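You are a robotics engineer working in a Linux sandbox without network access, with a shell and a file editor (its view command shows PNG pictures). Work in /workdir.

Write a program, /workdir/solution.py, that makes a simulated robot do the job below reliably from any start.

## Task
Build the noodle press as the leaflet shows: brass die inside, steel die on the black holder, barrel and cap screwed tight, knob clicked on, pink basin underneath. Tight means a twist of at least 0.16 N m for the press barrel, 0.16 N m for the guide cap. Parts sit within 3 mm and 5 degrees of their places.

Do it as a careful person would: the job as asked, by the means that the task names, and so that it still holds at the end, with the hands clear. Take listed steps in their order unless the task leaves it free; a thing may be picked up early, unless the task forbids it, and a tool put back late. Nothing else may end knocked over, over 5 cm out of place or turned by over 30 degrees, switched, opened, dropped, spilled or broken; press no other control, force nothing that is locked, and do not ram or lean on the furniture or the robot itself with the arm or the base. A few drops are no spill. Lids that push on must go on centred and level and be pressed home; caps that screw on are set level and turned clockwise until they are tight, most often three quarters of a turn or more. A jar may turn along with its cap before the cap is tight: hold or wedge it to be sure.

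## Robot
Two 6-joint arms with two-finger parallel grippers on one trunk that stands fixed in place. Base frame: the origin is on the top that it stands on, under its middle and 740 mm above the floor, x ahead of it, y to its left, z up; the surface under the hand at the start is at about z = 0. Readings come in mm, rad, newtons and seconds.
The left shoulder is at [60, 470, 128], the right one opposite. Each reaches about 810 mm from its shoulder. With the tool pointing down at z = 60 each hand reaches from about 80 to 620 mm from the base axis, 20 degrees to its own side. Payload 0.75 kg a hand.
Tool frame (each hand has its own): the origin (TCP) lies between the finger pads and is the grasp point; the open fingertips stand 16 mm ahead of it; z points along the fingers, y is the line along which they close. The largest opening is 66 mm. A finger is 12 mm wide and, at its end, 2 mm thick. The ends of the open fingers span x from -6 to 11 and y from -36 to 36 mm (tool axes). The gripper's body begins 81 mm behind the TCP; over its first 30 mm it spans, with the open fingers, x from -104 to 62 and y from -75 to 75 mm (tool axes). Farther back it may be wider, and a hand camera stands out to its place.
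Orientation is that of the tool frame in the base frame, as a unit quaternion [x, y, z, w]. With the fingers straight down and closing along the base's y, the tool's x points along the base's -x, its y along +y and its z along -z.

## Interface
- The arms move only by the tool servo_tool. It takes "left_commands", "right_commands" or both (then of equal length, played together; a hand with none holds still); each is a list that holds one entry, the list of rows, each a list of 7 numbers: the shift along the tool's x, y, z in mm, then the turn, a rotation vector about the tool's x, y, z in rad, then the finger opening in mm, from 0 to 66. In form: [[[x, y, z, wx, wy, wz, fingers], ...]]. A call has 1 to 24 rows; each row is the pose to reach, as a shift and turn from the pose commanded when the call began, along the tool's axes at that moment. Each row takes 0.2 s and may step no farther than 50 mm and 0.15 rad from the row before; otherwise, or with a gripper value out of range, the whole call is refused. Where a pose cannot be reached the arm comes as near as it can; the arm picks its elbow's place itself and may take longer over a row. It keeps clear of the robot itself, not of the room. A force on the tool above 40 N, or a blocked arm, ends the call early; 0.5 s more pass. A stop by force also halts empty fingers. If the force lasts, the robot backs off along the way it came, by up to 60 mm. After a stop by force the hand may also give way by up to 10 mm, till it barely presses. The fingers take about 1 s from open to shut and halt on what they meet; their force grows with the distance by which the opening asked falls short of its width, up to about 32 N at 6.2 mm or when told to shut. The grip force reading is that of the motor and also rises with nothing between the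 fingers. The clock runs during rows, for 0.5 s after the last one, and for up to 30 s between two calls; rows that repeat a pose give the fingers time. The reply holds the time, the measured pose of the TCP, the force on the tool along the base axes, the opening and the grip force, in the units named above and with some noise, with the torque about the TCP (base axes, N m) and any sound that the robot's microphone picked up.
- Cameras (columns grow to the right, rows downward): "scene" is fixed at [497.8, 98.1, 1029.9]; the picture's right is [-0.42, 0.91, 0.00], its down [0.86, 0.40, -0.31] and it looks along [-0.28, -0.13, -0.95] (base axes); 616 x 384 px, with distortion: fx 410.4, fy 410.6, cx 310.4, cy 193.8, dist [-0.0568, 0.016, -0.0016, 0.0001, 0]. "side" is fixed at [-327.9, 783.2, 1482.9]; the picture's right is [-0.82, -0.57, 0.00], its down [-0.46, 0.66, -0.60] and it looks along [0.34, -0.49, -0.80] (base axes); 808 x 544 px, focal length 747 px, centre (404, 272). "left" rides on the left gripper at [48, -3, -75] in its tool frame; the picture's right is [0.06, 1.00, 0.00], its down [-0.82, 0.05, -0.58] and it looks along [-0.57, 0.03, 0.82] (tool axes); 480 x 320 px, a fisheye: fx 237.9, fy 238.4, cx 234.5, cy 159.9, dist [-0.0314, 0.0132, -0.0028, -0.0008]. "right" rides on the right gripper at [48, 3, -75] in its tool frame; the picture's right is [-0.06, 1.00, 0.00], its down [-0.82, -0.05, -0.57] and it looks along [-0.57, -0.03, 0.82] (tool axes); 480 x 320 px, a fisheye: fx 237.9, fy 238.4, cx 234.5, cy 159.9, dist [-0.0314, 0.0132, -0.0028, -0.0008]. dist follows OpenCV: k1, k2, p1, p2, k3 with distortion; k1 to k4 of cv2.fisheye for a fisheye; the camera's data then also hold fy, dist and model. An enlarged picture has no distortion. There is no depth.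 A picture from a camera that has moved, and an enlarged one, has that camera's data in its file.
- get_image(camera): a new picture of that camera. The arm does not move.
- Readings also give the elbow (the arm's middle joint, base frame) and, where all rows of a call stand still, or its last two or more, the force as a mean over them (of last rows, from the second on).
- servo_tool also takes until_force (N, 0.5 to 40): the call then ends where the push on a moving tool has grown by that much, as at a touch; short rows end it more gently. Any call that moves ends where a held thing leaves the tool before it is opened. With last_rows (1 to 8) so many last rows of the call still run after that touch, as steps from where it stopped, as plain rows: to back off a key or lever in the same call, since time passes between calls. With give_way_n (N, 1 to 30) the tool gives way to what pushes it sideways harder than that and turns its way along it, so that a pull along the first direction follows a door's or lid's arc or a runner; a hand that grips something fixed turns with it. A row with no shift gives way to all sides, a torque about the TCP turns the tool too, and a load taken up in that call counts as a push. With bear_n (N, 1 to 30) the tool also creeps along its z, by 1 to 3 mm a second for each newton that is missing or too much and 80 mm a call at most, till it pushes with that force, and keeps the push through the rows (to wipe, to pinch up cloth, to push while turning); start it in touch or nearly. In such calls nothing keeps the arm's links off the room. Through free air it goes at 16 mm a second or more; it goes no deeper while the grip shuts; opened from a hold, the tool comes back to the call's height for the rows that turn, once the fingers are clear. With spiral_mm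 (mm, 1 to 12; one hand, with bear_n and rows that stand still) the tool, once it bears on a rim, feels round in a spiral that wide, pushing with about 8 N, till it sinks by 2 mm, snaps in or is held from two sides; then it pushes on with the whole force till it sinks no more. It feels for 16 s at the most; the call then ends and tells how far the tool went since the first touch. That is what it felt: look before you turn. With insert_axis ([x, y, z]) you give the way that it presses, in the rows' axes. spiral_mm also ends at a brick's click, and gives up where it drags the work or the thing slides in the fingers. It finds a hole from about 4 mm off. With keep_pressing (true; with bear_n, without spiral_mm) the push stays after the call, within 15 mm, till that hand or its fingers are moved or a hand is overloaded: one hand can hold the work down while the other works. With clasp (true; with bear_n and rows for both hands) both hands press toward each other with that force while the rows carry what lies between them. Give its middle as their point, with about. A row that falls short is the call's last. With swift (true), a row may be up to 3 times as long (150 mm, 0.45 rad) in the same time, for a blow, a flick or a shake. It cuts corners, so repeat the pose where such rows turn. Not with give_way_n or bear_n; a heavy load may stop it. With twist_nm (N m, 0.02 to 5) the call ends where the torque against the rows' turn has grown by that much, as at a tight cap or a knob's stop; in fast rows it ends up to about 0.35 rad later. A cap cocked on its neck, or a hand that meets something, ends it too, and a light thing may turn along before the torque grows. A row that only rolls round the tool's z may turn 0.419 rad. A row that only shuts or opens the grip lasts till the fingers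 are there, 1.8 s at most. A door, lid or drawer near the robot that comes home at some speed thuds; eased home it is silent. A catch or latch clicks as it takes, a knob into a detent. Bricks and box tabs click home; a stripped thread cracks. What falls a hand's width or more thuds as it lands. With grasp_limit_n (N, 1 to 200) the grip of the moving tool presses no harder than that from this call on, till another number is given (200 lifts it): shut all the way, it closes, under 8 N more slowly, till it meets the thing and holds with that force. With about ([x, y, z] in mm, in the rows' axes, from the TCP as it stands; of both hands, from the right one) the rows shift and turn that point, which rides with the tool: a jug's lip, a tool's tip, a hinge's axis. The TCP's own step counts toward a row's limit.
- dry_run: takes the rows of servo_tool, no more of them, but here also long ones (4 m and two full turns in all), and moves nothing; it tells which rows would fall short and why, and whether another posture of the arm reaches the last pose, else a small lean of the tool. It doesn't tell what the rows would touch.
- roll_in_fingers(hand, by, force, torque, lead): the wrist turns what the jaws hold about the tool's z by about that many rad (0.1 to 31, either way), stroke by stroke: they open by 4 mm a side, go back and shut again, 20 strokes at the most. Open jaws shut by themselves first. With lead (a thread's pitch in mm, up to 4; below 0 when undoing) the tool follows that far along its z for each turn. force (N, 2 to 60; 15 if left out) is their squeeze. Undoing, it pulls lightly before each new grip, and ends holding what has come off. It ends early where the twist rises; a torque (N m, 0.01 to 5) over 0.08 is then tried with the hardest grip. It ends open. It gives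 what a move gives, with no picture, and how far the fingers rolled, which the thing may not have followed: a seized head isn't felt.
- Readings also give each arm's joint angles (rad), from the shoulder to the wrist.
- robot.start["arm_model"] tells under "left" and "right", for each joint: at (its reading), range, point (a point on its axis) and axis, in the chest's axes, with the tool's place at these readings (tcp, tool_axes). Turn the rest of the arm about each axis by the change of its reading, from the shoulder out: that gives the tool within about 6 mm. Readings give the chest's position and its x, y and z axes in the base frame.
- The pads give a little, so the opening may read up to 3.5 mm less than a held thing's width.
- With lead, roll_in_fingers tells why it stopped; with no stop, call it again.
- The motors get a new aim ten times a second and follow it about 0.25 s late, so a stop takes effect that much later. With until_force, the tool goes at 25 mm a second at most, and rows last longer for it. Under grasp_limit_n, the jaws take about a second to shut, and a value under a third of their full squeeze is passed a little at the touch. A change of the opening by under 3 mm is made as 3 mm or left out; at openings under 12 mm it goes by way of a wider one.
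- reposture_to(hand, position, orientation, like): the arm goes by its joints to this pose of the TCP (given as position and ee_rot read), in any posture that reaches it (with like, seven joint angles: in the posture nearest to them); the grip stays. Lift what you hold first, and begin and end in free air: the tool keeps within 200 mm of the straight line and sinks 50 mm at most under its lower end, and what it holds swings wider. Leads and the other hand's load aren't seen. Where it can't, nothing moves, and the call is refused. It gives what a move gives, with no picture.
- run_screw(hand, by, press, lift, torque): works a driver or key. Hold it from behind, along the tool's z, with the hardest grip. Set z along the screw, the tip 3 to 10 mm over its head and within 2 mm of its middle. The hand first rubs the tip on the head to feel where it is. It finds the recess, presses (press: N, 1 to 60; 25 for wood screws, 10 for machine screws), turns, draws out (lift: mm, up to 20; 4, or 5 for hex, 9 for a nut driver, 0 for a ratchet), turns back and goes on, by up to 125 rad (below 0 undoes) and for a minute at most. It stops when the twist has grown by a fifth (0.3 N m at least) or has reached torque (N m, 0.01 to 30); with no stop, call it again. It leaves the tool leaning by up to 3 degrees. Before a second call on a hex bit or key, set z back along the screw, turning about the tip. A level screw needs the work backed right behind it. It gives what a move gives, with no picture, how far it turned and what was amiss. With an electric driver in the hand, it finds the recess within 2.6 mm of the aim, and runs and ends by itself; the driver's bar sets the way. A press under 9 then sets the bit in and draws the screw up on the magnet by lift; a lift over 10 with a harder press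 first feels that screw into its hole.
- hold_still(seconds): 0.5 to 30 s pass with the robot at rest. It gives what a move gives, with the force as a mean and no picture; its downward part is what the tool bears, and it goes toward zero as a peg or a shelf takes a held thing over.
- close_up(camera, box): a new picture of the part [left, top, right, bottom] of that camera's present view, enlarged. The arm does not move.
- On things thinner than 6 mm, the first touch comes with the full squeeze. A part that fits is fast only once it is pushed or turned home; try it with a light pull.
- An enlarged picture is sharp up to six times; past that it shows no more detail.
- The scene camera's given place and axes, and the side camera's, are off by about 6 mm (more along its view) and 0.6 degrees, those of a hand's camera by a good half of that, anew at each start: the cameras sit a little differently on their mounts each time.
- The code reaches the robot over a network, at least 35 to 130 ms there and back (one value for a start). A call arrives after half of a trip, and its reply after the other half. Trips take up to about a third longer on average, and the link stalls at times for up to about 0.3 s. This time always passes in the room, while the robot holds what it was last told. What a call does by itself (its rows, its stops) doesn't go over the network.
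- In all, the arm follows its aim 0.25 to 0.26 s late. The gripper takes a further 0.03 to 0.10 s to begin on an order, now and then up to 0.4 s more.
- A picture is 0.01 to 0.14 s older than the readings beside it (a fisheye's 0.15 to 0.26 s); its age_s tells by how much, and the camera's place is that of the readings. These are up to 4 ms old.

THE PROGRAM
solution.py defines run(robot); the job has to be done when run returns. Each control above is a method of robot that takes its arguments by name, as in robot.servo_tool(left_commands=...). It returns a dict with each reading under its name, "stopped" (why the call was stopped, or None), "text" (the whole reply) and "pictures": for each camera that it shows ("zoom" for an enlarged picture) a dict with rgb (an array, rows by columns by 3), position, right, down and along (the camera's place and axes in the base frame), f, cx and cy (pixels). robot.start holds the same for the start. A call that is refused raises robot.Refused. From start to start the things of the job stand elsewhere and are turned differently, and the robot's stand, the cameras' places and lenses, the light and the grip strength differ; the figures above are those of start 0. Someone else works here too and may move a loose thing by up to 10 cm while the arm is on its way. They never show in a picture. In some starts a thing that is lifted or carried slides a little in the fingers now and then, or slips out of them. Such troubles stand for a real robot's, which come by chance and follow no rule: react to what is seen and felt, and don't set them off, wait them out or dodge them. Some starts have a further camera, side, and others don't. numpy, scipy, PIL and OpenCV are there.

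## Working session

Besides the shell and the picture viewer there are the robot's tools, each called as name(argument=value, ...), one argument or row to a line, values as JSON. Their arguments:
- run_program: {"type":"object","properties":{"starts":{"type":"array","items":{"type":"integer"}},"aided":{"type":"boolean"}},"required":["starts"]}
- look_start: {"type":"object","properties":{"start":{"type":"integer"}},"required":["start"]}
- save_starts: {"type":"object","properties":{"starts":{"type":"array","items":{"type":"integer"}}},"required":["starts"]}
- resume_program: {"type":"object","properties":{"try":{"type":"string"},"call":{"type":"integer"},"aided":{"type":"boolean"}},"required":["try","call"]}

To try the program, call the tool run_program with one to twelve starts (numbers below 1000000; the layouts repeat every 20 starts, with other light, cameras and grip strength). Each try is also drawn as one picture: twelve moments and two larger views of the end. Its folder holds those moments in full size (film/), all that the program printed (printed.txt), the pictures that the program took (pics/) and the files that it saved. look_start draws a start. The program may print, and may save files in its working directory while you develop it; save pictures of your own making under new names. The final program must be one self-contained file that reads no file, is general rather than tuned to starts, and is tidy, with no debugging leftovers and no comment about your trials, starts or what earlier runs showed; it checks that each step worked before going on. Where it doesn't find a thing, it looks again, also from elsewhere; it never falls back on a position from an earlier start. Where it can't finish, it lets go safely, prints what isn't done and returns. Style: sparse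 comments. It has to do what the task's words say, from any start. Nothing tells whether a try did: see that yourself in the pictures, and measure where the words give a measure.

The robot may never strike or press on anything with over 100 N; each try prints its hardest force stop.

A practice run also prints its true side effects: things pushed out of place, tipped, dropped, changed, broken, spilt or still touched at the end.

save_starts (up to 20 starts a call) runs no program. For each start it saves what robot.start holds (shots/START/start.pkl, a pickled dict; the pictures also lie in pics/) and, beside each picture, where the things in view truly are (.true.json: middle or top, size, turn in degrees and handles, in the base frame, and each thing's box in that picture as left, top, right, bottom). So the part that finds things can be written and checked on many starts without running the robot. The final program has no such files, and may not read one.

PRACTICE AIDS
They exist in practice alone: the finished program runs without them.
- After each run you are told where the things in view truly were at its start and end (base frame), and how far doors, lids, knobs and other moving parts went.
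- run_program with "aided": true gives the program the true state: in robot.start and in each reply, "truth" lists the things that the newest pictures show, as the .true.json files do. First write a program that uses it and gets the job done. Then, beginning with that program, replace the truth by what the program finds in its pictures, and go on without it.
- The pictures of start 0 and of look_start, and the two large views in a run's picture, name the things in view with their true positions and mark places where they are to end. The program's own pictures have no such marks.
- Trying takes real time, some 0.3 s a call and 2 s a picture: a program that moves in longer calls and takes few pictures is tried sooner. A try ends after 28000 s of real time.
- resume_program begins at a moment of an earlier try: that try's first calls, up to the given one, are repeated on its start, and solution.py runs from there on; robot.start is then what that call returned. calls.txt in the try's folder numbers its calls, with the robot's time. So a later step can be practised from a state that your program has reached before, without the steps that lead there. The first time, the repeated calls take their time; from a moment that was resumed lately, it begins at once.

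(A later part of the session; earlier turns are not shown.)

```bash
cd /workdir; cat src/e_bench.py
```

```text
# ---------------------------------------------------------------- the bench

def red_rings(view):
    P = table_grid((40, 560), (-260, 260), 84, 2)
    x, y = np.mgrid[-46:47:2, -46:47:2]
    r = np.hypot(x, y)
    band = (r > 24) & (r < 36)
    kernel = (1.0 * band - (r < 20) - ((r > 39) & (r < 45) & (x < 20))) / band.sum()
    return [P[i] for i in peaks(cv2.filter2D(colour_share(view, P, "red"), -1, kernel), 0.25, 20, 3)]


def best_fit(fits):
    return max(fits, key=lambda seen: seen.share, default=Fit(ORIGIN, 0.0, None))


class Bench:
    """What stands where, and how that is found out."""

    def __init__(self, robot):
        self.arms = Arm(robot, "right"), Arm(robot, "left")
        self.cameras = [FixedCamera(robot, name) for name in ("scene", "side") if name in robot.start["pictures"]]
        self.basin = Basin()
        self.parts = self.basin, SteelDie(), BrassDie(), Barrel(), Plunger(), Cap(), Knob()
        self.model, self.stand = Stand(), None
        self.backdrop = Leaflet().solids(frame(400 * X), 2000)

    def other(self, arm):
        return self.arms[arm is self.arms[0]]

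    def missing(self):
        return [part for part in self.parts if part.pose is None and all(arm.held is not part for arm in self.arms)]

    def undone(self):
        return [part for part in self.parts if not part.done]

    def strays(self):
        """The parts that lie in the basin."""
        bowl = [] if self.basin.pose is None else self.basin.solids(self.basin.pose)
        return [part for part in self.parts[1:] if part.pose is not None and distance(bowl, carry(part.pose, part.anchor)) < 0]

    def shape(self, part):
        """A part's solids. The basin counts as full till something has been sought in vain."""
        hollow = part is self.basin and any(other.vain_searches for other in self.parts)
        return part.shell(part.pose) if hollow else part.solids(part.pose)

    def fixtures(self, *without):
        stand = [] if self.stand is None else self.model.solids(self.stand)
        mounted = [solid for part in self.parts if part.mounted and part not in without for solid in self.shape(part)]
        return [table, *robot_solids(), *self.backdrop, *stand, *mounted]

    def loose(self, *without):
        return [solid for part in self.parts if part.pose is not None and not part.mounted and part not in without
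                for solid in self.shape(part)]

    def solids(self, arm):
        """All that an arm must keep clear of, with the room that missing parts may take."""
        unsure = [cylinder(ORIGIN, 2000, 0, 130) if part.last is None else
                  cylinder(frame(part.last * [1, 1, 0]), 170, 0, max(part.height, 60))
                  for part in self.missing() if part.vain_searches < 2]
        return [*self.fixtures(), *self.loose(), *unsure, self.other(arm).solid()]

    def screens(self, view, *without):
        """What may hide a part in a view."""
        held = view.camera.held if view.tool is not None else None
        return [*self.fixtures(*without)[1:], *self.loose(*without),
                *(held.solids(view.tool @ view.camera.holding) if held and held not in without else [])]

    def park(self, *arms):
        for arm in arms or self.arms:
            if not arm.parked:
                arm.go(arm.park, self.solids(arm))

    # --- the stand

    def survey(self):
        for arm in self.arms:
            arm.follow(arm.paced([arm.joints, arm.raised(arm.joints, 70), arm.park]))
            arm.find_fingers(arm.look().pic)
        for view in self.overviews([np.array([x, 0, 50]) for x in (300, 200, 400)]):
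            seen = self.see_stand(view)
            if seen.share > 0.6:
                break
        else:
            raise Trouble("the stand is not in sight")
        self.stand = frame(seen.pose[:3, 3] * [1, 1, 0])
        self.backdrop = Leaflet().solids(shifted(self.stand, 215 * X), 2000)
        pics = [(arm, pic) for arm in self.arms for pic in self.calibrate(arm)]
        self.stand = shifted(self.stand, -np.mean([arm.errors[12:15] for arm in self.arms], 0) * [1, 1, 0])
        for arm in self.arms:
            arm.base_doubt = 3
            arm.refit(self.stand)
            note("errors", arm.side, arm.errors[:6] / DEG, arm.errors[12:18])
        note("stand", self.stand[:3, 3])
        for camera in self.cameras:
            seen = self.see_stand(camera.look())
            if seen.share > 0.6:
                camera.correction = self.stand @ inv(seen.pose)
        self.see_leaflet([arm.view(pic) for arm, pic in pics] + [camera.look() for camera in self.cameras])
        for arm in self.arms:
            arm.view(arm.look().pic)

    def see_stand(self, view):
        fits = []
        for place in red_rings(view):
            T = frame(place * [1, 1, 0])
            if view.tool is None:
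                zoom = view.camera.zoom(view, carry(T, Stand.middle), 170)
                fits.append(fit([zoom], self.model, T, [10, 10, 6, 0.008, 0.008, 0.02], [10, 6, 4, 2.5]))
            else:
                fits.append(fit([view], self.model, T, [20, 20, 15, 0.06, 0.06, 0.06], [16, 12, 8, 5, 3, 2]))
            note("see stand", fits[-1].share, fits[-1].pose[:3, 3], rotvec(fits[-1].pose) / DEG, show=(zoom if view.tool is None else view, self.model, fits[-1].pose, ()))
            if fits[-1].share > 0.7:
                break
        return best_fit(fits)

    def calibrate(self, arm):
        """Looks at the stand from postures that differ as much as may be."""
        self.park(self.other(arm))
        done, pics = [], []
        for far in (330, 290, 250, 220, 220, 220, 260, 300, 240):
            postures = arm.viewpoints(carry(self.stand, Stand.middle), far, self.solids(arm), sides=(-0.25, 0, 0.25) if done else (0,))
            postures = postures[np.abs(postures[:, 5]) < 1.6]
            if not len(postures) or len(arm.sightings) >= 6:
                continue
            apart = cdist(postures, done, w=[9, 4, 4, 2.25, 2.25, 0.5]).min(1) if done else -np.abs(postures[:, 5])
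            done.append(postures[apart.argmax()])
            arm.go(done[-1], self.solids(arm))
            view = arm.look()
            if not arm.knows_fingers:
                arm.find_fingers(view.pic)
            seen = self.see_stand(view)
            if seen.share > 0.6:
                arm.calibrate(view, seen, self.stand)
            pics.append(view.pic)
        self.park(arm)
        if len(arm.sightings) < 3:
            raise Trouble(f"the {arm.side} hand's camera doesn't make out the stand")
        return pics

    def see_leaflet(self, views):
        E = Leaflet().edges(None)
        poses = np.array([self.stand @ frame((x, y, 0), rot(yaw * DEG * Z))
                          for x in range(200, 310, 4) for y in range(-140, 170, 6) for yaw in range(-10, 11, 2)])
        inner, outer = (np.swapaxes(poses[:, :3, :3] @ (E[:, :3] + d * E[:, 6:9]).T, 1, 2) + poses[:, None, :3, 3] for d in (-4, 4))
        score = 0
        for view in views:
            a, b = view.project(inner), view.project(outer)
            matches = np.tanh(contrast(view.sample(a) - view.sample(b), E[:, 9:]) / 0.2)
            score += (matches * view.inside(a) * view.inside(b)).mean(1) / len(views)
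        note("leaflet", score.max(), poses[score.argmax()][:3, 3], rotvec(poses[score.argmax()])[2] / DEG)
        if score.max() > 0.12:
            self.backdrop = Leaflet().solids(poses[score.argmax()], 220)

    def sight(self, arm):
        """Takes a picture and corrects the arm's pose by the stand in it."""
        views = [arm.look()]
        others = [solid for part in self.parts if part.pose is not None and part not in self.model.fixed
                  for solid in part.solids(part.pose)]
        others += arm.held.solids(views[0].tool @ arm.holding) if arm.held else []
        if len(visible_edges(views[0], self.model, self.stand, others)) < 150:
            views.append(arm.zoom(views[0], carry(self.stand, NECK), 300))
        seen = fit(views, self.model, self.stand, [4, 4, 4, 0.012, 0.012, 0.012], [6, 4, 2.5, 1.5], others)
        note("sight", seen.share, carry(seen.pose, NECK) - carry(self.stand, NECK), rotvec(seen.pose) / DEG, len(views), show=(views[-1], self.model, seen.pose, others))
        if seen.share > 0.5:
            arm.calibrate(views[0], seen, self.stand)
        return arm.view(views[0].pic)

    # --- the parts

    def lookouts(self, place, far, leans=(-0.25, 0, 0.25)):
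        """Brings each empty hand in turn to where its camera has a free view of a place."""
        for arm in sorted(self.arms, key=lambda arm: np.linalg.norm(arm.shoulder - place)):
            choices = (arm.viewpoints(place, far + more, self.solids(arm), leans) for more in (0, 40, 80) if not arm.held)
            postures = next((postures for postures in choices if len(postures)), None)
            if postures is not None:
                screens = [*self.fixtures(), *self.loose()]
                P = place + np.array(circle_of(8, 22))
                P = P[distance(screens, P) > 2]
                covered = [hidden(screens, P, eye, 0).sum() for eye in (arm.pose_at(postures) @ arm.mount)[:, :3, 3]]
                self.park(self.other(arm))
                arm.opening = 66
                arm.go(postures[(np.abs(postures[:, 3:] - [0, 1.2, 0]).sum(1) + covered).argmin()], self.solids(arm))
                yield arm

    def overviews(self, places):
        """Pictures from the fixed cameras, then from a hand over each place."""
        for camera in self.cameras:
            self.park()
            yield camera.look()
        for place in places:
            for arm in self.lookouts(place, 290):
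                yield arm.look()
                break

    def measure(self, part, view, T, spread, reach, axes=np.eye(3)):
        zoom, others = view.camera.zoom(view, carry(T, part.middle), part.size + reach), self.screens(view, part)
        seen = part.locate(zoom, T, spread, reach, others, axes)
        note("measure", part.name, seen.share, carry(seen.pose, part.middle) - carry(T, part.middle), swing(T[:3, 2], seen.pose[:3, 2]) / DEG, show=(zoom, part, seen.pose, others))
        return seen

    def inspect(self, part, *arms):
        """Looks whether a part sits in its place: from where the given arms are, then from afar."""
        seat, fits = self.stand @ frame(part.seat), []
        guess, sure = (seat, 0.7) if part.pose is None else (part.pose, 0.55)
        part.last = carry(guess, part.middle)
        for arm in chain(arms, self.lookouts(carry(seat, part.middle), 150 + part.size, (0, 0.25, 0.5))):
            view = self.sight(arm)
            seen = self.measure(part, view, guess, [4, 4, 3, 0.04, 0.04, 0.04], 8)
            fits.append(seen if seen.share > 0.7 else best_fit([seen, self.cocked(part, view, seat).doubted(0.12)]))
            note("inspect", part.name, carry(inv(seat) @ fits[-1].pose, part.hold * Z) - part.hold * Z, tilt(fits[-1].pose) / DEG)
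            if fits[-1].share > sure and part.sits(inv(seat) @ fits[-1].pose):
                part.pose, part.mounted = part.rested(fits[-1].pose), True
                return True
        part.pose, part.mounted = best_fit(fits).pose if best_fit(fits).share > sure else None, False
        return False

    def look_over(self):
        """Looks whether the parts that stay loose still sit: with the hands away, or else from near."""
        for part in self.parts[1::-1]:
            if part.done:
                self.park()
                seat = self.stand @ frame(part.seat)
                for camera in self.cameras:
                    seen = self.measure(part, camera.look(), seat, [4, 4, 0.3, 0.004, 0.004, 0.01], 8)
                    sits = part.sits(inv(seat) @ seen.pose)
                    if seen.share > (0.6 if sits else 0.9):
                        part.pose, part.mounted = seen.pose, sits
                        break
                else:
                    self.inspect(part)

    def cocked(self, part, view, seat):
        """The best fit for a part that leans on its seat."""
        middle, others = carry(seat, part.middle), self.screens(view, part)
        zoom = view.camera.zoom(view, middle, part.size + 20)
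        guesses = [turned(seat, 0.35 * way, middle) for way in circle_of(6, 1)]
        seen = best_fit([part.locate(zoom, T, [8, 8, 6, 0.15, 0.15, 0.15], 12, others) for T in guesses])
        note("cocked", part.name, seen.share, carry(seen.pose, part.middle) - middle, tilt(seen.pose) / DEG, show=(zoom, part, seen.pose, others))
        return seen

    def find(self, *views):
        """Finds the missing parts, in the given views if it can."""
        sweep = [np.array([x, y, 0]) for x, y in ((130, -170), (330, -250), (130, 170), (330, 250), (500, -300), (500, 300), (120, 0),
                                                  (0, -230), (0, 230), (300, -450), (300, 450), (300, 0))]
        for part in self.missing():
            if part.last is not None and np.linalg.norm((part.last - carry(self.stand, part.seat))[:2]) < 40:
                last, views = part.last, ()
                self.inspect(part)
                part.last = last
        places = [part.last * [1, 1, 0] for part in self.missing() if part.last is not None] + sweep
        leads = {part: [] for part in sorted(self.missing(), key=lambda part: -part.height * part.radius)}
        for camera in self.cameras:
            camera.now = None
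        for view in chain(views, self.overviews(places)) if leads else ():
            for part in leads:
                leads[part] += self.spot(view, part) if part.pose is None else []
            if view.tool is None:
                view.camera.before, view.camera.now = view.camera.before or view, view
            if view.camera not in self.cameras[:-1]:
                for part in leads:
                    self.follow_up(part, leads[part])
                    leads[part] = []
            if not self.missing():
                return
        for part in self.missing():
            part.vain_searches += 1
        if self.missing():
            raise Trouble("not found: " + ", ".join(part.name for part in self.missing()))

    def spot(self, view, part):
        """Likely fits for a part in a view. It is taken on one that is plain to see; from near, if it was lost."""
        others, fits, before = self.screens(view, part), [], view.camera.before if part.last is not None else None
        for place in blobs(view, before, part.colour, *part.patch):
            if part.vain_searches:
                ray = np.linspace(place + 120 * unit(view.eye - place), place, 60)
                place = next((P for P in ray if distance(others, P - part.patch[0] * Z) < 0), place)
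            on_arm = before and hidden([arm.solid() for arm in self.arms], place[None], view.eye, -15)[0]
            if distance(others, place) > 3 and not on_arm and best_fit(fits).share < 0.7:
                fits.append(self.recognise(view, part, place, part.tilts, 0.015 if view.tool is None else 0.04))
        if best_fit(fits).share > (0.7 if part.last is None else 0.8 if view.tool is not None else 1):
            self.accept(part, best_fit(fits).pose)
        return [seen for seen in fits if seen.share > (0.2 if before else 0.33 if view.tool is None else 0.42)]

    def follow_up(self, part, leads):
        """Examines the three likeliest places till the part is found."""
        def doubt(seen):
            return (0 if part.last is None else np.linalg.norm(seen.pose[:3, 3] - part.last) / 2000) - seen.share

        tried = []
        for seen in sorted(leads, key=doubt):
            place = carry(seen.pose, part.anchor)
            taken = distance(self.loose(part), place) < 0 or any(np.linalg.norm(place - other) < 25 for other in tried)
            if part.pose is None and len(tried) < 3 and not taken:
                self.examine(part, seen)
                tried.append(place)

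    def examine(self, part, lead):
        """Looks from near by how a part lies; one that was lost may lean on something."""
        odd = [degrees for degrees in range(20, 180, 23) if min(abs(degrees - np.array(part.tilts))) > 12]
        tilts, wobble = (part.tilts, 0.04) if part.last is None else ((*part.tilts, *odd), 0.12)
        fits, place = [lead.doubted(0.12)], carry(lead.pose, part.anchor)
        for arm in self.lookouts(place, 170 + part.size, (0.25, 0.5)):
            fits.append(self.recognise(arm.look(), part, place, tilts, wobble, lead.pose))
            if fits[-1].share > 0.75:
                break
        if best_fit(fits).share > 0.55:
            self.accept(part, best_fit(fits).pose)

    def accept(self, part, T):
        part.pose = self.grounded(part, T)
        part.first = part.pose if part.first is None else part.first

    def suspicion(self, part, T):
        """How far to doubt that a lost part lies at a pose: the fixed cameras should show something new there."""
        if part.first is None or gap(T @ frame(part.middle), part.first @ frame(part.middle))[0] < 20:
            return 0
        P = carry(T, part.balls()[None, :, :3])
        changes = [change(camera.now, camera.before, P).mean() for camera in self.cameras
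                   if camera.now and part.exposed(camera.now, T, self.screens(camera.now, part)) - dark(camera.before, P).mean() > 0.6]
        note("changes", part.name, np.array(changes))
        return 0.15 if not changes else 0.3 if max(changes) < 0.3 else 0

    def guesses(self, view, part, place, degrees, others):
        """The likeliest pose at a tilt, and for a lying part the likeliest that points the other way."""
        poses = [part.resting(place, degrees, yaw) for yaw in np.arange(0, 360 if degrees % 180 else 1, min(15, 750 / part.height)) * DEG]
        poses = [shifted(T, (place - carry(T, part.anchor)) * [1, 1, 0] + self.floor(part, place) * Z) for T in poses]
        height = poses[0][2, 3]
        poses = [T for T, _ in sorted((slide(view, Outline(part), T, others, 22) for T in poses), key=lambda result: -result[1])]
        for T in [poses[0], *[T for T in poses if T[:3, 2] @ poses[0][:3, 2] < -0.5][:1]]:
            sight = carry(T, part.middle) - view.eye
            yield shifted(T, sight * (height - T[2, 3]) / sight[2])

    def recognise(self, view, part, place, tilts, wobble, *hints):
        """The best fit for a part near a place, at any of some tilts or near a hinted pose."""
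        fits, others = [], self.screens(view, part)
        view = view.camera.zoom(view, place, part.size + 30 + np.linalg.norm(part.middle - part.anchor))
        hinted = ((min(tilts, key=lambda degrees: abs(degrees * DEG - tilt(T))), slide(view, Outline(part), T, others, 22)[0])
                  for T in hints)
        for degrees, T in chain(hinted, ((degrees, T) for degrees in tilts for T in self.guesses(view, part, place, degrees, others))):
            T, share, information = part.locate(view, T, [6, 6, 1.5 if view.tool is None else 5, wobble, wobble, 0.15], 0, others)
            fits_in = distance(others, carry(T, part.balls()[:, :3])).min() > -6 and distance(others, carry(T, part.anchor)) > -2
            share *= min(1, part.exposed(view, T, others) / 0.85) ** 2 * fits_in
            share -= self.suspicion(part, T) if view.tool is not None and share > 0.4 else 0
            unusual = (0.1 if part.last is None else 0.02) * (degrees != tilts[0]) + 0.03 * (degrees not in part.tilts)
            fits.append(Fit(T, share - unusual, information))
            note("recognise", part.name, degrees, share, carry(T, part.middle), show=(view, part, T, others))
            if share > 0.9 and not hints:
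                break
        return best_fit(fits)

    def floor(self, part, place):
        """The height of what lies under a place: the table or the plate; anything, for a part not found there."""
        solids = [*self.fixtures(part), *self.loose(part)] if part.vain_searches else [table, self.model.solids(self.stand)[0]]
        heights = np.arange(0, max(place[2], 5))
        return heights[distance(solids, place * [1, 1, 0] + heights[:, None] * Z) < 0.1].max()

    def grounded(self, part, T):
        """The pose, lowered onto what is under it if it is near that."""
        floor = self.floor(part, carry(T, part.middle))
        return shifted(T, (floor - part.lowest(T)) * Z) if abs(part.lowest(T) - floor) < 7 else T
```

```bash
cd /workdir; cat src/f_job.py
```

```text
# ---------------------------------------------------------------- handling

RAKE = 55


def ranked(choices):
    """Those of some choices, each led by its cost, that are possible: the cheapest first."""
    return sorted((choice for choice in choices if np.isfinite(choice[0])), key=lambda choice: choice[0])


def backed(T, d):
    return T @ frame(-d * Z)


def spun(T, angles):
    """A pose at each of some turns about its own z."""
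    return T @ np.array([frame(R=rot(a * Z)) for a in angles])


def yaws(T, step=10):
    """A turned part's pose at each turn about its axis, from the one with its y level."""
    start = np.arctan2(T[2, 1], T[2, 0]) if abs(T[2, 2]) < 0.9 else -np.arctan2(T[1, 0], T[0, 0])
    return spun(T, start + np.arange(0, 360, step) * DEG)


def overhead(part, T, tool):
    """How far the tool has to back off for its fingertips to be clear of a part."""
    top = carry(T, part.balls()[:, :3])[:, 2].max()
    return np.clip((top + 10 - carry(tool, 16 * Z)[2]) / max(-tool[2, 2], 0.1), 20, 55)


class Handling(Bench):
    """Taking parts up and putting them down."""

    def rate(self, arm, part, stages, width, spare=1.0):
        """The cost of each choice of tool poses, one for each stage, that the arm passes in turn."""
        q = np.stack([arm.joints_for(tools) for tools in stages], 1)
        room = arm.room(q).min(1) - 9 * (np.ptp(q, axis=1).max(1) > 1.2)
        cost = 4 * np.maximum(0, 0.3 - room) + 0.15 * np.abs(q[:, 0, 3]) + 0.1 * np.abs(q[:, 0, 5]) + arm.wariness(q).max(1)
        cost[(room < 0.04 * spare - 0.04) | (backed(stages[0], 100)[:, 2, 3] < 45)] = np.inf
        ok = np.isfinite(cost)
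        if ok.any():
            balls = hand_balls(width)
            fixed, loose = (arm.clearances(q[ok], solids, balls).min(1) for solids in (self.fixtures(part), self.loose(part)))
            tips = np.r_[np.clip(balls[:, 2] + 40, 0, 50) / 3, np.zeros(8)]
            crowding = 0.1 * np.maximum(0, 20 - np.minimum(fixed + tips, loose).min(1))
            cost[ok] += np.where(np.minimum(fixed, loose - 1.5).min(1) > 2.5 * spare, crowding, np.inf)
        return cost

    def rate_grasps(self, arm, part, tools, **options):
        stages = [tools, backed(tools, 30), backed(tools, 60), backed(tools, 85), shifted(tools, 50 * Z)]
        return self.rate(arm, part, stages, part.opening, **options)

    def takes(self, arm, part, T, G, **options):
        """The tool's best pose for a grasp on a part that rests at T, and its cost."""
        tools = yaws(T) @ G
        cost = self.rate_grasps(arm, part, tools, **options)
        return tools[cost.argmin()], cost.min()

    def lose(self, part, T):
        part.pose, part.last, part.mounted = None, carry(T, part.middle), False
        raise Trouble(f"the {part.name} is not where it should be")

    def near(self, T, far, *without):
        """The loose parts round a pose, the nearest first."""
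        parts = [part for part in self.parts if part.pose is not None and not part.mounted and part not in without]
        return sorted((part for part in parts if gap(part.pose, T)[0] < far), key=lambda part: gap(part.pose, T)[0])

    def review(self, view, part):
        """Looks whether the loose things round a part are where they were."""
        for other in self.near(part.pose, 170, part):
            exposed = other.exposed(view, other.pose, self.screens(view, other))
            if exposed > 0.6:
                seen = self.measure(other, view, other.pose, [15, 15, 2, 0.02, 0.02, 0.15], 20)
                if seen.share > 0.55:
                    other.pose = self.grounded(other, other.rested(seen.pose))
                elif exposed > 0.95 and seen.share < 0.35:
                    self.lose(other, other.pose)

    def pick(self, arm, part, G):
        tool, T = self.takes(arm, part, part.pose, G)[0], part.pose
        over, wobble = overhead(part, T, tool), 0.02 if part.last is None else 0.05
        self.park(self.other(arm))
        arm.opening = part.opening
        arm.go(arm.joints_for(backed(tool, over + 35)), self.solids(arm))
        for reach in (16, 6, 4):
            view = arm.look()
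            seen = self.measure(part, view, T, [reach, reach, 4, wobble, wobble, 0.15], reach)
            if seen.share < 0.5:
                self.lose(part, T)
            T = min(yaws(part.rested(seen.pose), 2), key=lambda U: gap(U @ G, tool)[1])
            part.pose, tool = self.grounded(part, T), T @ G
            if reach == 16:
                self.review(view, part)
                if np.isinf(self.rate_grasps(arm, part, (part.pose @ inv(T) @ tool)[None], spare=0)[0]):
                    raise Trouble(f"the way to the {part.name} is too tight")
                arm.move(backed(tool, over))
            elif reach == 6:
                arm.move(tool)
        arm.settle(tool, part.pad, 1.5, 1.5, 5)
        holding = inv(arm.pose) @ T
        arm.grip(0)
        note("gripped", arm.width, arm.reply[arm.side + "_finger_force"], carry(holding, part.hold * Z) - carry(inv(G), part.hold * Z))
        if not part.fills(arm.width):
            arm.grip(part.opening)
            self.lose(part, T)
        holding[1, 3] -= (holding @ G)[1, 3]
        rest = part.pose
        arm.held, arm.holding, part.pose, part.mounted, part.vain_searches, part.turns = part, holding, None, False, 0, 0.0
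        if arm.straight(shifted(arm.pose, self.headroom(arm) * Z)):
            self.release(arm)
            self.lose(part, T)
        self.check_hold(arm, arm.look())
        if carry(arm.holding @ G, part.pad)[2] - part.pad[2] > 0.4 * part.purchase and rest[2, 3] < 70:
            self.put_down(arm, [rest, *self.rests(part)])
            raise Trouble(f"the {part.name} slid in the fingers")

    def headroom(self, arm):
        """How far to lift the held part straight up: little off the press, or under its arm."""
        P = carry(arm.pose @ arm.holding, arm.held.balls(48)[:, :3])
        lifts = np.arange(0, 51, 5)
        room = distance(self.model.solids(self.stand)[:4], P + lifts[:, None, None] * Z).min(1)
        blocked = lifts[room < min(room[0] - 1, 3)]
        return 12 if P[:, 2].min() > 70 else max(blocked[0] - 15, 3) if len(blocked) else 50

    def check_hold(self, arm, view):
        """Measures how the part sits in the fingers; it may have slid down or swung in them."""
        part, T, axes = arm.held, view.tool @ arm.holding, view.tool[:3, :3]
        fits = [self.measure(part, view, T, [3, 2, 3, 0.03, 0.08, 0.03], 4, axes)]
        for drop, angle in ((0, 0), (0, 0.35), (0, -0.35), (15, 0), (30, 0), (0, 0.7), (0, -0.7)):
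            if best_fit(fits).share < 0.64 and drop < part.height / 2:
                slid = shifted(turned(T, angle * axes[:, 1], carry(view.tool, part.pad)), -drop * Z)
                fits.append(self.measure(part, view, slid, [10, 2, 10, 0.05, 0.3, 0.05], 12, axes).doubted(0.1))
        if best_fit(fits).share < 0.5:
            raise Trouble(f"the {part.name} is not seen in the fingers")
        arm.holding = inv(view.tool) @ best_fit(fits).pose

    def release(self, arm):
        part = arm.held
        arm.follow([arm.joints])
        part.pose, arm.held = arm.pose @ arm.holding, None
        arm.grip(min(66, part.across + 14))
        arm.move(backed(arm.pose, 30))

    def free_places(self, part):
        """Places with room all round, the handiest first."""
        P = table_grid((40, 500), (-400, 401), 10, 20).reshape(-1, 3)
        reserved = [] if isinstance(part, Basin) else [self.model.keep_free(self.stand)]
        room = distance([*self.fixtures(part)[1:], *self.loose(part), *reserved], P) - part.size
        score = np.minimum(room, 60) - 0.15 * np.hypot(P[:, 0] - 240, np.abs(P[:, 1]) - 240)
        places = []
        for place in P[room > 10][np.argsort(-score[room > 10])]:
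            if all(np.linalg.norm(place - other) > 60 for other in places):
                places.append(place)
        return places

    def rests(self, part):
        """Poses in which a part may be put down, upright ones first."""
        places = self.free_places(part)
        return [part.resting(place, degrees, yaw * DEG) for degrees in sorted(part.tilts)
                for place in places[:10 if degrees else None] for yaw in range(0, 360 if degrees % 180 else 1, 30)]

    def withdraw(self, arm):
        """Takes the held part off the press, or out from under it, by the clearest way."""
        seat, solids = carry(self.stand, arm.held.seat), self.solids(arm)

        def merit(way):
            places = np.vstack([np.linspace(a, b, 8) for a, b in zip([arm.foot - seat, *way], way)])[4:]
            q = arm.joints_for(np.array([shifted(arm.pose, seat + P - arm.foot) for P in places]))
            room = np.minimum(arm.clearance(q, solids), 100 * arm.room(q) + 5)
            return room.min() + 0.1 * np.minimum(room, 30).mean()

        for P in max(arm.held.ways_out(arm.foot - seat), key=merit, default=()):
            arm.move(shifted(arm.pose, seat + P - arm.foot))

    def put_down(self, arm, rests):
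        part = arm.held
        self.park(self.other(arm))
        self.withdraw(arm)
        if arm.clearance(arm.joints, self.solids(arm)) < 10:
            arm.follow(arm.paced([arm.joints, arm.raised(arm.joints, 10)]))
        for T in rests:
            tool, cost = self.takes(arm, part, T, inv(arm.holding), spare=0)
            if np.isfinite(cost) and arm.route(arm.joints_for(shifted(tool, 50 * Z)), self.solids(arm)) is not None:
                break
        else:
            raise Trouble(f"no place to put the {part.name} down")
        arm.go(arm.joints_for(shifted(tool, 50 * Z)), self.solids(arm))
        arm.move(shifted(tool, 8 * Z))
        arm.move(shifted(tool, -4 * Z), 4)
        self.release(arm)
        part.pose = self.grounded(part, part.pose)


# ---------------------------------------------------------------- the job

class Job(Handling):

    def mounts(self, arm, part, G, **options):
        """The tool's best pose at a part's seat, the way to it, and its cost."""
        tools, choices = yaws(self.stand @ frame(part.seat)) @ G, [(None, None, np.inf)]
        for way in part.ways_in():
            steps = np.vstack([np.linspace(a, b, 3)[:2] for a, b in zip(way, way[1:])])
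            if distance(self.loose(part), carry(self.stand, part.seat + part.balls()[:, :3] + steps[:, None])).min() > 8:
                stages = [tools, backed(tools, 25), *(shifted(tools, step) for step in steps)]
                cost = self.rate(arm, part, stages, part.across + 12, **options)
                choices.append((tools[cost.argmin()], way, cost.min()))
        return min(choices, key=lambda choice: choice[2])

    def holds(self, part):
        """The arms and grasps with which a part can be set on its seat, the best first."""
        return ranked((dislike + self.mounts(arm, part, G)[2], arm, G) for G, dislike in part.grasps() for arm in self.arms)

    def best_hold(self, part, T, holds, **options):
        least, best = np.inf, None
        for cost, arm, G in holds:
            if cost < least:
                cost += self.takes(arm, part, T, G, **options)[1]
                if cost < least:
                    least, best = cost, (arm, G)
        return best

    def grips(self, part, T):
        """The arms and grasps with which a part can be taken or left at a pose, the best first."""
        return ranked((dislike + self.takes(arm, part, T, G)[1], arm, G) for G, dislike in part.other_grasps() for arm in self.arms)

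    def shift(self, part, rests):
        """Moves a part to the first of some resting poses that one grasp can bring it to."""
        holds = self.grips(part, part.pose)
        for T in rests if holds else ():
            hold = self.best_hold(part, T, holds)
            if hold:
                note("SHIFT", part.name, hold[0].side, T[:3, 3], tilt(T) / DEG)
                self.pick(hold[0], part, hold[1])
                self.put_down(hold[0], [T, *self.rests(part)])
                return True
        return False

    def rakes(self, part, way):
        """The arms and tool poses from which the tips of the shut fingers can push a part one way, with their costs."""
        balls, middle = hand_balls(0), carry(part.pose, part.middle)
        R = np.array([attitude(yaw * DEG, lean * DEG) for yaw in range(0, 360, 30) for lean in (-25, 0, 25, 50)])
        hands = (balls[:, :3] - TIP) @ np.swapaxes(R, 1, 2)
        for height in part.lowest(part.pose) + np.array([6, min(part.radius, part.height / 2), min(1.3 * part.radius, 0.7 * part.height)]):
            tips = np.r_[middle[:2], height] - np.arange(0, 80, 2)[:, None] * way
            free = distance(part.solids(part.pose), hands[:, None] + tips[:, None]) - balls[:, 3] > 3
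            steps = free[..., balls[:, 2] > -25].all(2).argmax(1)
            tools = np.array([frame(tips[k] - turn @ TIP, turn) for turn, row, k in zip(R, free, steps) if k and row[k].all()])
            for arm in self.arms if len(tools) else ():
                cost = self.rate(arm, part, [tools, shifted(tools, 30 * Z), shifted(tools, 70 * Z), shifted(tools, RAKE * way)], 0)
                yield cost.min() + height / 40, arm, tools[cost.argmin()]

    def rake(self, part):
        """Pushes a part that can't be gripped to where it can."""
        choices, around = [], [*self.fixtures(part)[1:], *self.loose(part)]
        P, holds = carry(part.pose, part.balls()[:, :3]), [(0, arm, G) for G, _ in part.other_grasps()[::2] for arm in self.arms]
        for way in circle_of(12, 1):
            room = distance(around, P + np.linspace(0, RAKE, 6)[:, None, None] * way).min(1)
            if room.min() > min(room[0], 3) - 1 and self.best_hold(part, shifted(part.pose, RAKE * way), holds):
                choices += ranked((cost - min(room[-1], 40) / 40, arm, tool, way) for cost, arm, tool in self.rakes(part, way))
        if not choices:
            return False
        _, arm, tool, way = ranked(choices)[0]
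        note("RAKE", part.name, arm.side, way, carry(tool, TIP), 180 - tilt(tool) / DEG)
        self.park(self.other(arm))
        arm.opening = 0
        arm.go(arm.joints_for(shifted(tool, 70 * Z)), self.solids(arm))
        arm.settle(shifted(tool, 20 * Z), TIP, 1.5, 4, 4)
        arm.move(tool, 6)
        part.last, part.pose = carry(part.pose, part.middle) + RAKE * way, None
        arm.move(shifted(tool, RAKE * way), 4)
        arm.move(shifted(tool, (RAKE - 8) * way + 70 * Z))
        arm.grip(66)
        self.find(arm.look())
        return True

    def clear(self, crowded, parts):
        """Moves one of some parts well away from a pose."""
        return any(self.shift(part, [T for T in self.rests(part) if gap(T, crowded)[0] > 230]) for part in parts)

    def make_way(self, part, holds):
        """Moves a part, or else what hinders it, a step toward being taken with one of some holds."""
        rests, good = self.rests(part), [hold for hold in holds if hold[0] < holds[0][0] + 1.3]
< truncated lines 286-287 >
...righter = [T for T in rests if tilt(T) < tilt(part.pose) - 0.5]
        turning = ranked(hold for T in righter[:2] for hold in self.grips(part, T))
        halfway = (T for T in rests if self.best_hold(part, T, turning))
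        crowded = part.pose if holds else self.stand @ frame(part.seat)
        seated = [other for other in self.parts[:2] if other.mounted and gap(other.pose, crowded)[0] < 170]
        return (self.shift(part, chain(handy, righter, halfway)) or self.clear(crowded, self.near(crowded, 220))
                or self.rake(part) or self.clear(crowded, seated))

    def fetch(self, part):
        """Takes a part up in a way that can set it on."""
        for _ in range(6):
            holds = self.holds(part)
            hold = self.best_hold(part, part.pose, holds)
            if hold:
                note("PLAN", part.name, hold[0].side, 180 - tilt(hold[1]) / DEG, len(holds))
                self.pick(hold[0], part, hold[1])
                return hold[0]
            if not self.make_way(part, holds):
                break
        raise Trouble(f"no way to bring the {part.name} to its place")

    # --- setting on

    def upright(self, arm, foot):
        """The tool's pose, with the least turn, that holds the part upright with its foot at a place."""
        T = arm.pose @ arm.holding
        return frame(foot, rot(swing(T[:3, 2], Z)) @ T[:3, :3]) @ inv(arm.holding)

    def align(self, arm, foot):
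        """Brings the held part's foot to a place, till a picture shows it there."""
        for _ in range(4):
            self.check_hold(arm, self.sight(arm))
            note("off", arm.foot - foot, tilt(arm.pose @ arm.holding) / DEG)
            if np.hypot(*(arm.foot - foot)[:2]) < 1.1 and abs(arm.foot[2] - foot[2]) < 3.5 and tilt(arm.pose @ arm.holding) < 1.8 * DEG:
                break
            arm.settle(self.upright(arm, foot), arm.holding[:3, 3], 0.9, 3)

    def lower(self, arm, foot):
        """Lowers the held part in short steps, and feels for the way where it is caught."""
        while arm.foot[2] > foot[2] + 4:
            start = arm.foot[2]
            arm.settle(self.upright(arm, np.r_[foot[:2], max(foot[2], start - 16)]), arm.holding[:3, 3], 1.8, 4, 2)
            if arm.foot[2] > start - 1:
                if arm.foot[2] < foot[2] + 7:
                    return
                arm.bear(6, 3, spiral_mm=4)
                note("FELT", start, arm.foot)
                if arm.foot[2] > start - 3:
                    raise Trouble(f"the {arm.held.name} is caught on its way down")

    def pass_gate(self, arm, seat, gate):
        """Lines the part up over a tight place and lowers it through; where it is caught, it tries anew."""
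        part = arm.held
        goal, through = (gate - 12, gate - 5) if gate > 20 else (-4, part.slack)
        for aside in (0, 0, 1.5, -1.5, 3, -3):
            place = seat + aside * unit(np.cross(arm.pose[:3, 1], Z))
            self.align(arm, place + (gate + 5) * Z)
            arm.move(self.upright(arm, place + goal * Z), 5)
            for feel in (False, True)[:1 if isinstance(part, Plunger) else 2]:
                if feel:
                    arm.bear(3, 5, spiral_mm=4)
                self.check_hold(arm, self.sight(arm))
                note("GATE", gate, feel, arm.foot - seat, tilt(arm.pose @ arm.holding) / DEG, arm.reply[arm.side + "_wrist_force"])
                if arm.foot[2] < seat[2] + through:
                    return
        raise Trouble(f"the {part.name} is caught on its way down")

    def mount(self, arm, part):
        seat = carry(self.stand, part.seat)
        if np.hypot(*(arm.foot - seat)[:2]) > 20:
            self.withdraw(arm)
            tool, way, cost = self.mounts(arm, part, inv(arm.holding), spare=0)
            if np.isinf(cost):
                raise Trouble(f"no way to set the {part.name} on")
            arm.go(arm.joints_for(shifted(tool, way[0])), self.solids(arm))
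            self.check_hold(arm, self.sight(arm))
            for step in way[1:-1]:
                arm.move(self.upright(arm, seat + step))
        for gate in part.gates:
            if arm.foot[2] > seat[2] + gate - 12:
                self.lower(arm, seat + (gate + 5) * Z)
                self.pass_gate(arm, seat, gate)
        if arm.foot[2] > seat[2] + part.slack:
            self.lower(arm, seat + 12 * Z)
            arm.move(self.upright(arm, seat - 3 * Z), 5)
        if isinstance(part, Basin):
            self.align(arm, seat)

    # --- fastening

    def plan_strokes(self, part):
        """The arm, the grasp and the turns about the neck (first, last, and where the hand comes in) for long strokes with little lean."""
        choices, angles, seat = [], -np.arange(0, 720, 10) * DEG, self.stand @ frame(part.seat)
        for arm in self.arms:
            for lean in range(-40, 41, 5):
                G = part.grasp(lean, part.turning)
                tools = spun(seat, angles[:36]) @ G
                good = np.tile(np.isfinite(self.rate(arm, part, [tools, shifted(tools, -6 * Z)], 66, spare=2)), 2)
                entry = np.tile(np.isfinite(self.rate(arm, part, [tools, backed(tools, overhead(part, seat, tools[0]))], 66)), 2)
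                q = np.tile(arm.joints_for(tools), (2, 1))
                for first in np.flatnonzero(good[:36]):
                    last = first
                    while last < first + 24 and good[last + 1] and np.abs(q[last + 1] - q[last]).max() < 0.5:
                        last += 1
                    if last > first + 3 and entry[first:last - 2].any():
                        cost = 12 / (last - first) + abs(lean) / 30 - 0.1 * arm.room(q[first:last + 1]).min()
                        choices.append((cost, arm, G, *angles[[first, last, first + entry[first:].argmax()]]))
        if not choices:
            raise Trouble(f"no way to turn the {part.name}")
        return ranked(choices)[0][1:]

    def straddle(self, arm, part, tool):
        """Brings the open fingers down round a part on the press."""
        above = backed(tool, overhead(part, part.pose, tool))
        self.park(self.other(arm))
        arm.opening = 66
        arm.go(arm.joints_for(above), self.solids(arm))
        for _ in range(3):
            self.sight(arm)
            arm.settle(above, part.pad, 1.2, 4, 5)
            arm.move(tool, 8)
            self.sight(arm)
            note("straddle", (arm.pose - tool)[:3, 3], arm.reply[arm.side + "_wrist_force"])
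            if gap(arm.pose, tool)[0] < 6:
                return
            arm.move(above)
        raise Trouble(f"the fingers don't get round the {part.name}")

    def screw(self, part):
        arm, G, first, last, entry = self.plan_strokes(part)
        note("strokes", arm.side, 180 - tilt(G) / DEG, first / DEG, last / DEG, entry / DEG)
        middle = (first + last) / 2

        def tool(angle, sink=0.0):
            depth = min(part.turns * PITCH + sink, part.seat[2] - part.tight)
            return self.stand @ frame(part.seat - depth * Z, rot(angle * Z)) @ G

        def arc(a, b, lead=0.0):
            angles = np.linspace(a, b, int(abs(b - a) / 0.12) + 2)[1:]
            return arm.joints_for(np.array([tool(angle, lead * (a - angle) / (2 * np.pi)) for angle in angles]))

        def reached():
            return middle + wrap(rotvec(inv(self.stand) @ arm.pose @ inv(G))[2] - middle)

        self.straddle(arm, part, tool(entry))
        start, tight = entry, False
        while not tight and part.turns < 5:
            arm.settle(tool(start), part.pad, 1.3, 2.5, 4)
            arm.grip(0)
            if not part.fills(arm.width):
                arm.grip(66)
                self.lose(part, part.pose)
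            stopped = arm.follow(arc(start, last, PITCH), rest=False, twist_nm=0.3)
            note("stroke", part.turns, arm.width, reached() / DEG, arm.twist, arm.reply[arm.side + "_wrist_force"], stopped)
            tight = bool(stopped) and self.tighten(arm, carry(arm.aim, inv(G)[:3, 3]))
            part.turns += (start - reached()) / (2 * np.pi)
            if not tight:
                arm.follow([arm.joints])
            elif part.turns < 0.7:
                arm.follow(arc(reached(), start, PITCH))
            arm.grip(66)
            start = entry if tight else first
            arm.follow(arc(reached(), start))
            self.sight(arm)
            note("back", (arm.pose - tool(start))[:3, 3])
        arm.move(backed(arm.pose, overhead(part, part.pose, arm.pose) - 6))
        seen = self.measure(part, self.sight(arm), self.stand @ frame(part.tight * Z), [1.5, 1.5, 4, 0.03, 0.03, 0.01], 6)
        note("screwed", tight, part.turns, seen.pose[2, 3] - part.tight, tilt(seen.pose) / DEG)
        low = tight and part.turns > 2.4 or seen.pose[2, 3] < part.tight + 3.2
        if not (tight and low):
            part.pose, part.mounted, part.turns = seen.pose, low or tight and part.turns > 0.7, part.turns * tight
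            raise Trouble(f"the {part.name} doesn't screw down")
        part.pose, part.fast = self.stand @ frame(part.tight * Z), True
        self.model.fixed.append(part)

    def tighten(self, arm, axis):
        """Turns on in small steps till the twist is well over that asked for, with the wrist's friction."""
        for _ in range(10):
            arm.send([turned(arm.aim, -0.045 * Z, axis)] * 2)
            note("tighten", arm.twist)
            if arm.twist > 0.45:
                return True
        return False

    def press(self, arm, forces):
        """Pushes down till the knob is heard to snap on, or the hand slides."""
        start = arm.pose[2, 3]
        for force in forces:
            if not arm.heard_snap and arm.pose[2, 3] > start - 8:
                arm.bear(force, 10)
                note("press", force, arm.pose[2, 3] - start, arm.reply[arm.side + "_wrist_force"])
        return arm.heard_snap

    def push_home(self, part):
        """Presses the knob on with the tips of the shut fingers."""
        holds = ranked((abs(lean) / 20, arm, part.grasp(lean, part.height + 13)) for lean in range(-40, 41, 5) for arm in self.arms)
        hold = self.best_hold(part, part.pose, holds)
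        if not hold:
            raise Trouble(f"no way to press the {part.name}")
        arm, tool = hold[0], self.takes(hold[0], part, part.pose, hold[1])[0]
        tool = shifted(tool, (part.pose[:3, 3] - carry(tool, TIP)) * [1, 1, 0])
        self.park(self.other(arm))
        arm.opening, arm.heard_snap = 0, False
        arm.go(arm.joints_for(shifted(tool, 25 * Z)), self.solids(arm))
        self.sight(arm)
        arm.settle(tool, TIP, 1.5, 2.5, 4)
        arm.bear(5, 8)
        part.fast = self.press(arm, (18, 23, 28))
        arm.move(shifted(tool, 15 * Z))
        arm.grip(66)
        part.fast = part.fast or self.inspect(part, arm) and part.pose[2, 3] < part.seat[2] + 0.7
        if not part.fast:
            raise Trouble(f"the {part.name} doesn't click on")

    # --- the whole

    def draw_basin(self, strays):
        """Takes the basin from under the press, with the parts that may lie in it."""
        basin = self.basin
        if strays and basin.pose is not None and basin.ways_out(basin.pose[:3, 3] - carry(self.stand, basin.seat)):
            for part in strays:
                part.pose, part.vain_searches = None, 2
            if not self.shift(basin, self.rests(basin)):
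                raise Trouble("no way to take the basin out")
            for part in (*strays, basin):
                part.last, part.pose = basin.pose[:3, 3], None

    def empty_basin(self):
        self.draw_basin(self.strays())
        self.find()
        for part in self.strays():
            part.opening = min(66, part.across + 12)
            if not self.shift(part, self.rests(part)):
                raise Trouble(f"no way to take the {part.name} out of the basin")

    def fit_part(self, part):
        if not part.mounted:
            arm = self.fetch(part)
            arm.heard_snap = False
            self.mount(arm, part)
            if isinstance(part, Knob):
                part.mounted = part.fast = self.press(arm, (15, 18, 21))
            self.release(arm)
            if not part.done and not self.inspect(part, arm):
                raise Trouble(f"the {part.name} doesn't sit right")
        if not part.fast:
            self.screw(part) if part.tight else self.push_home(part)

    def let_go(self):
        """Puts down what is held and draws the hands back."""
        for arm in self.arms:
            if arm.held:
                with suppress(Trouble):
                    self.check_hold(arm, arm.look())
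                self.put_down(arm, self.rests(arm.held))
            elif arm.clearance(arm.joints, self.solids(arm)) < 20:
                arm.retreat(self.solids(arm))

    def recover(self, afresh):
        """Frees the hands and finds what was lost, in the end in the basin; afresh, also the part that is next."""
        self.let_go()
        for part in self.undone()[:afresh]:
            if part.pose is not None and not part.mounted and part.lowest(part.pose) < 10:
                part.last, part.pose = carry(part.pose, part.middle), None
        self.draw_basin([part for part in self.missing() if part.vain_searches > 1])
        if self.missing():
            self.find(*(arm.look() for arm in self.arms if not arm.parked))

    def advance(self):
        """Looks the work over and fits the first part that isn't done. Returns whether there was one."""
        for attempt in range(10):
            try:
                if attempt:
                    self.recover(attempt > 1)
                self.look_over()
                self.find()
                self.empty_basin()
                for part in self.undone()[:1]:
                    self.fit_part(part)
                    note("DONE", part.name); truth(NAMES[part.name])
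                    return True
                return False
            except (Trouble, ValueError) as trouble:
                note("TROUBLE", trouble); truth(*[NAMES[p.name] for p in self.undone()[:1]]); print(len(DEV["robot"].log), end=" ")
                print("Setback:", trouble)
                reason = trouble
                if any(part.vain_searches > 3 for part in self.missing()):
                    break
                for arm in self.arms:
                    if not arm.parked and not self.missing():
                        arm.snags.append(arm.joints)
        raise reason

    def build(self):
        self.survey()
        for _ in range(2 * len(self.parts)):
            if not self.advance():
                return


def run(robot):
    job = Job(robot)
    try:
        job.build()
    except Exception as trouble:
        print("Stopped:", trouble)
        with suppress(Trouble, robot.Refused):
            job.let_go()
    with suppress(Trouble, robot.Refused):
        job.park()
    print("Not done: " + ", ".join(part.name for part in job.undone()) if job.undone() else "The press is built.")
```

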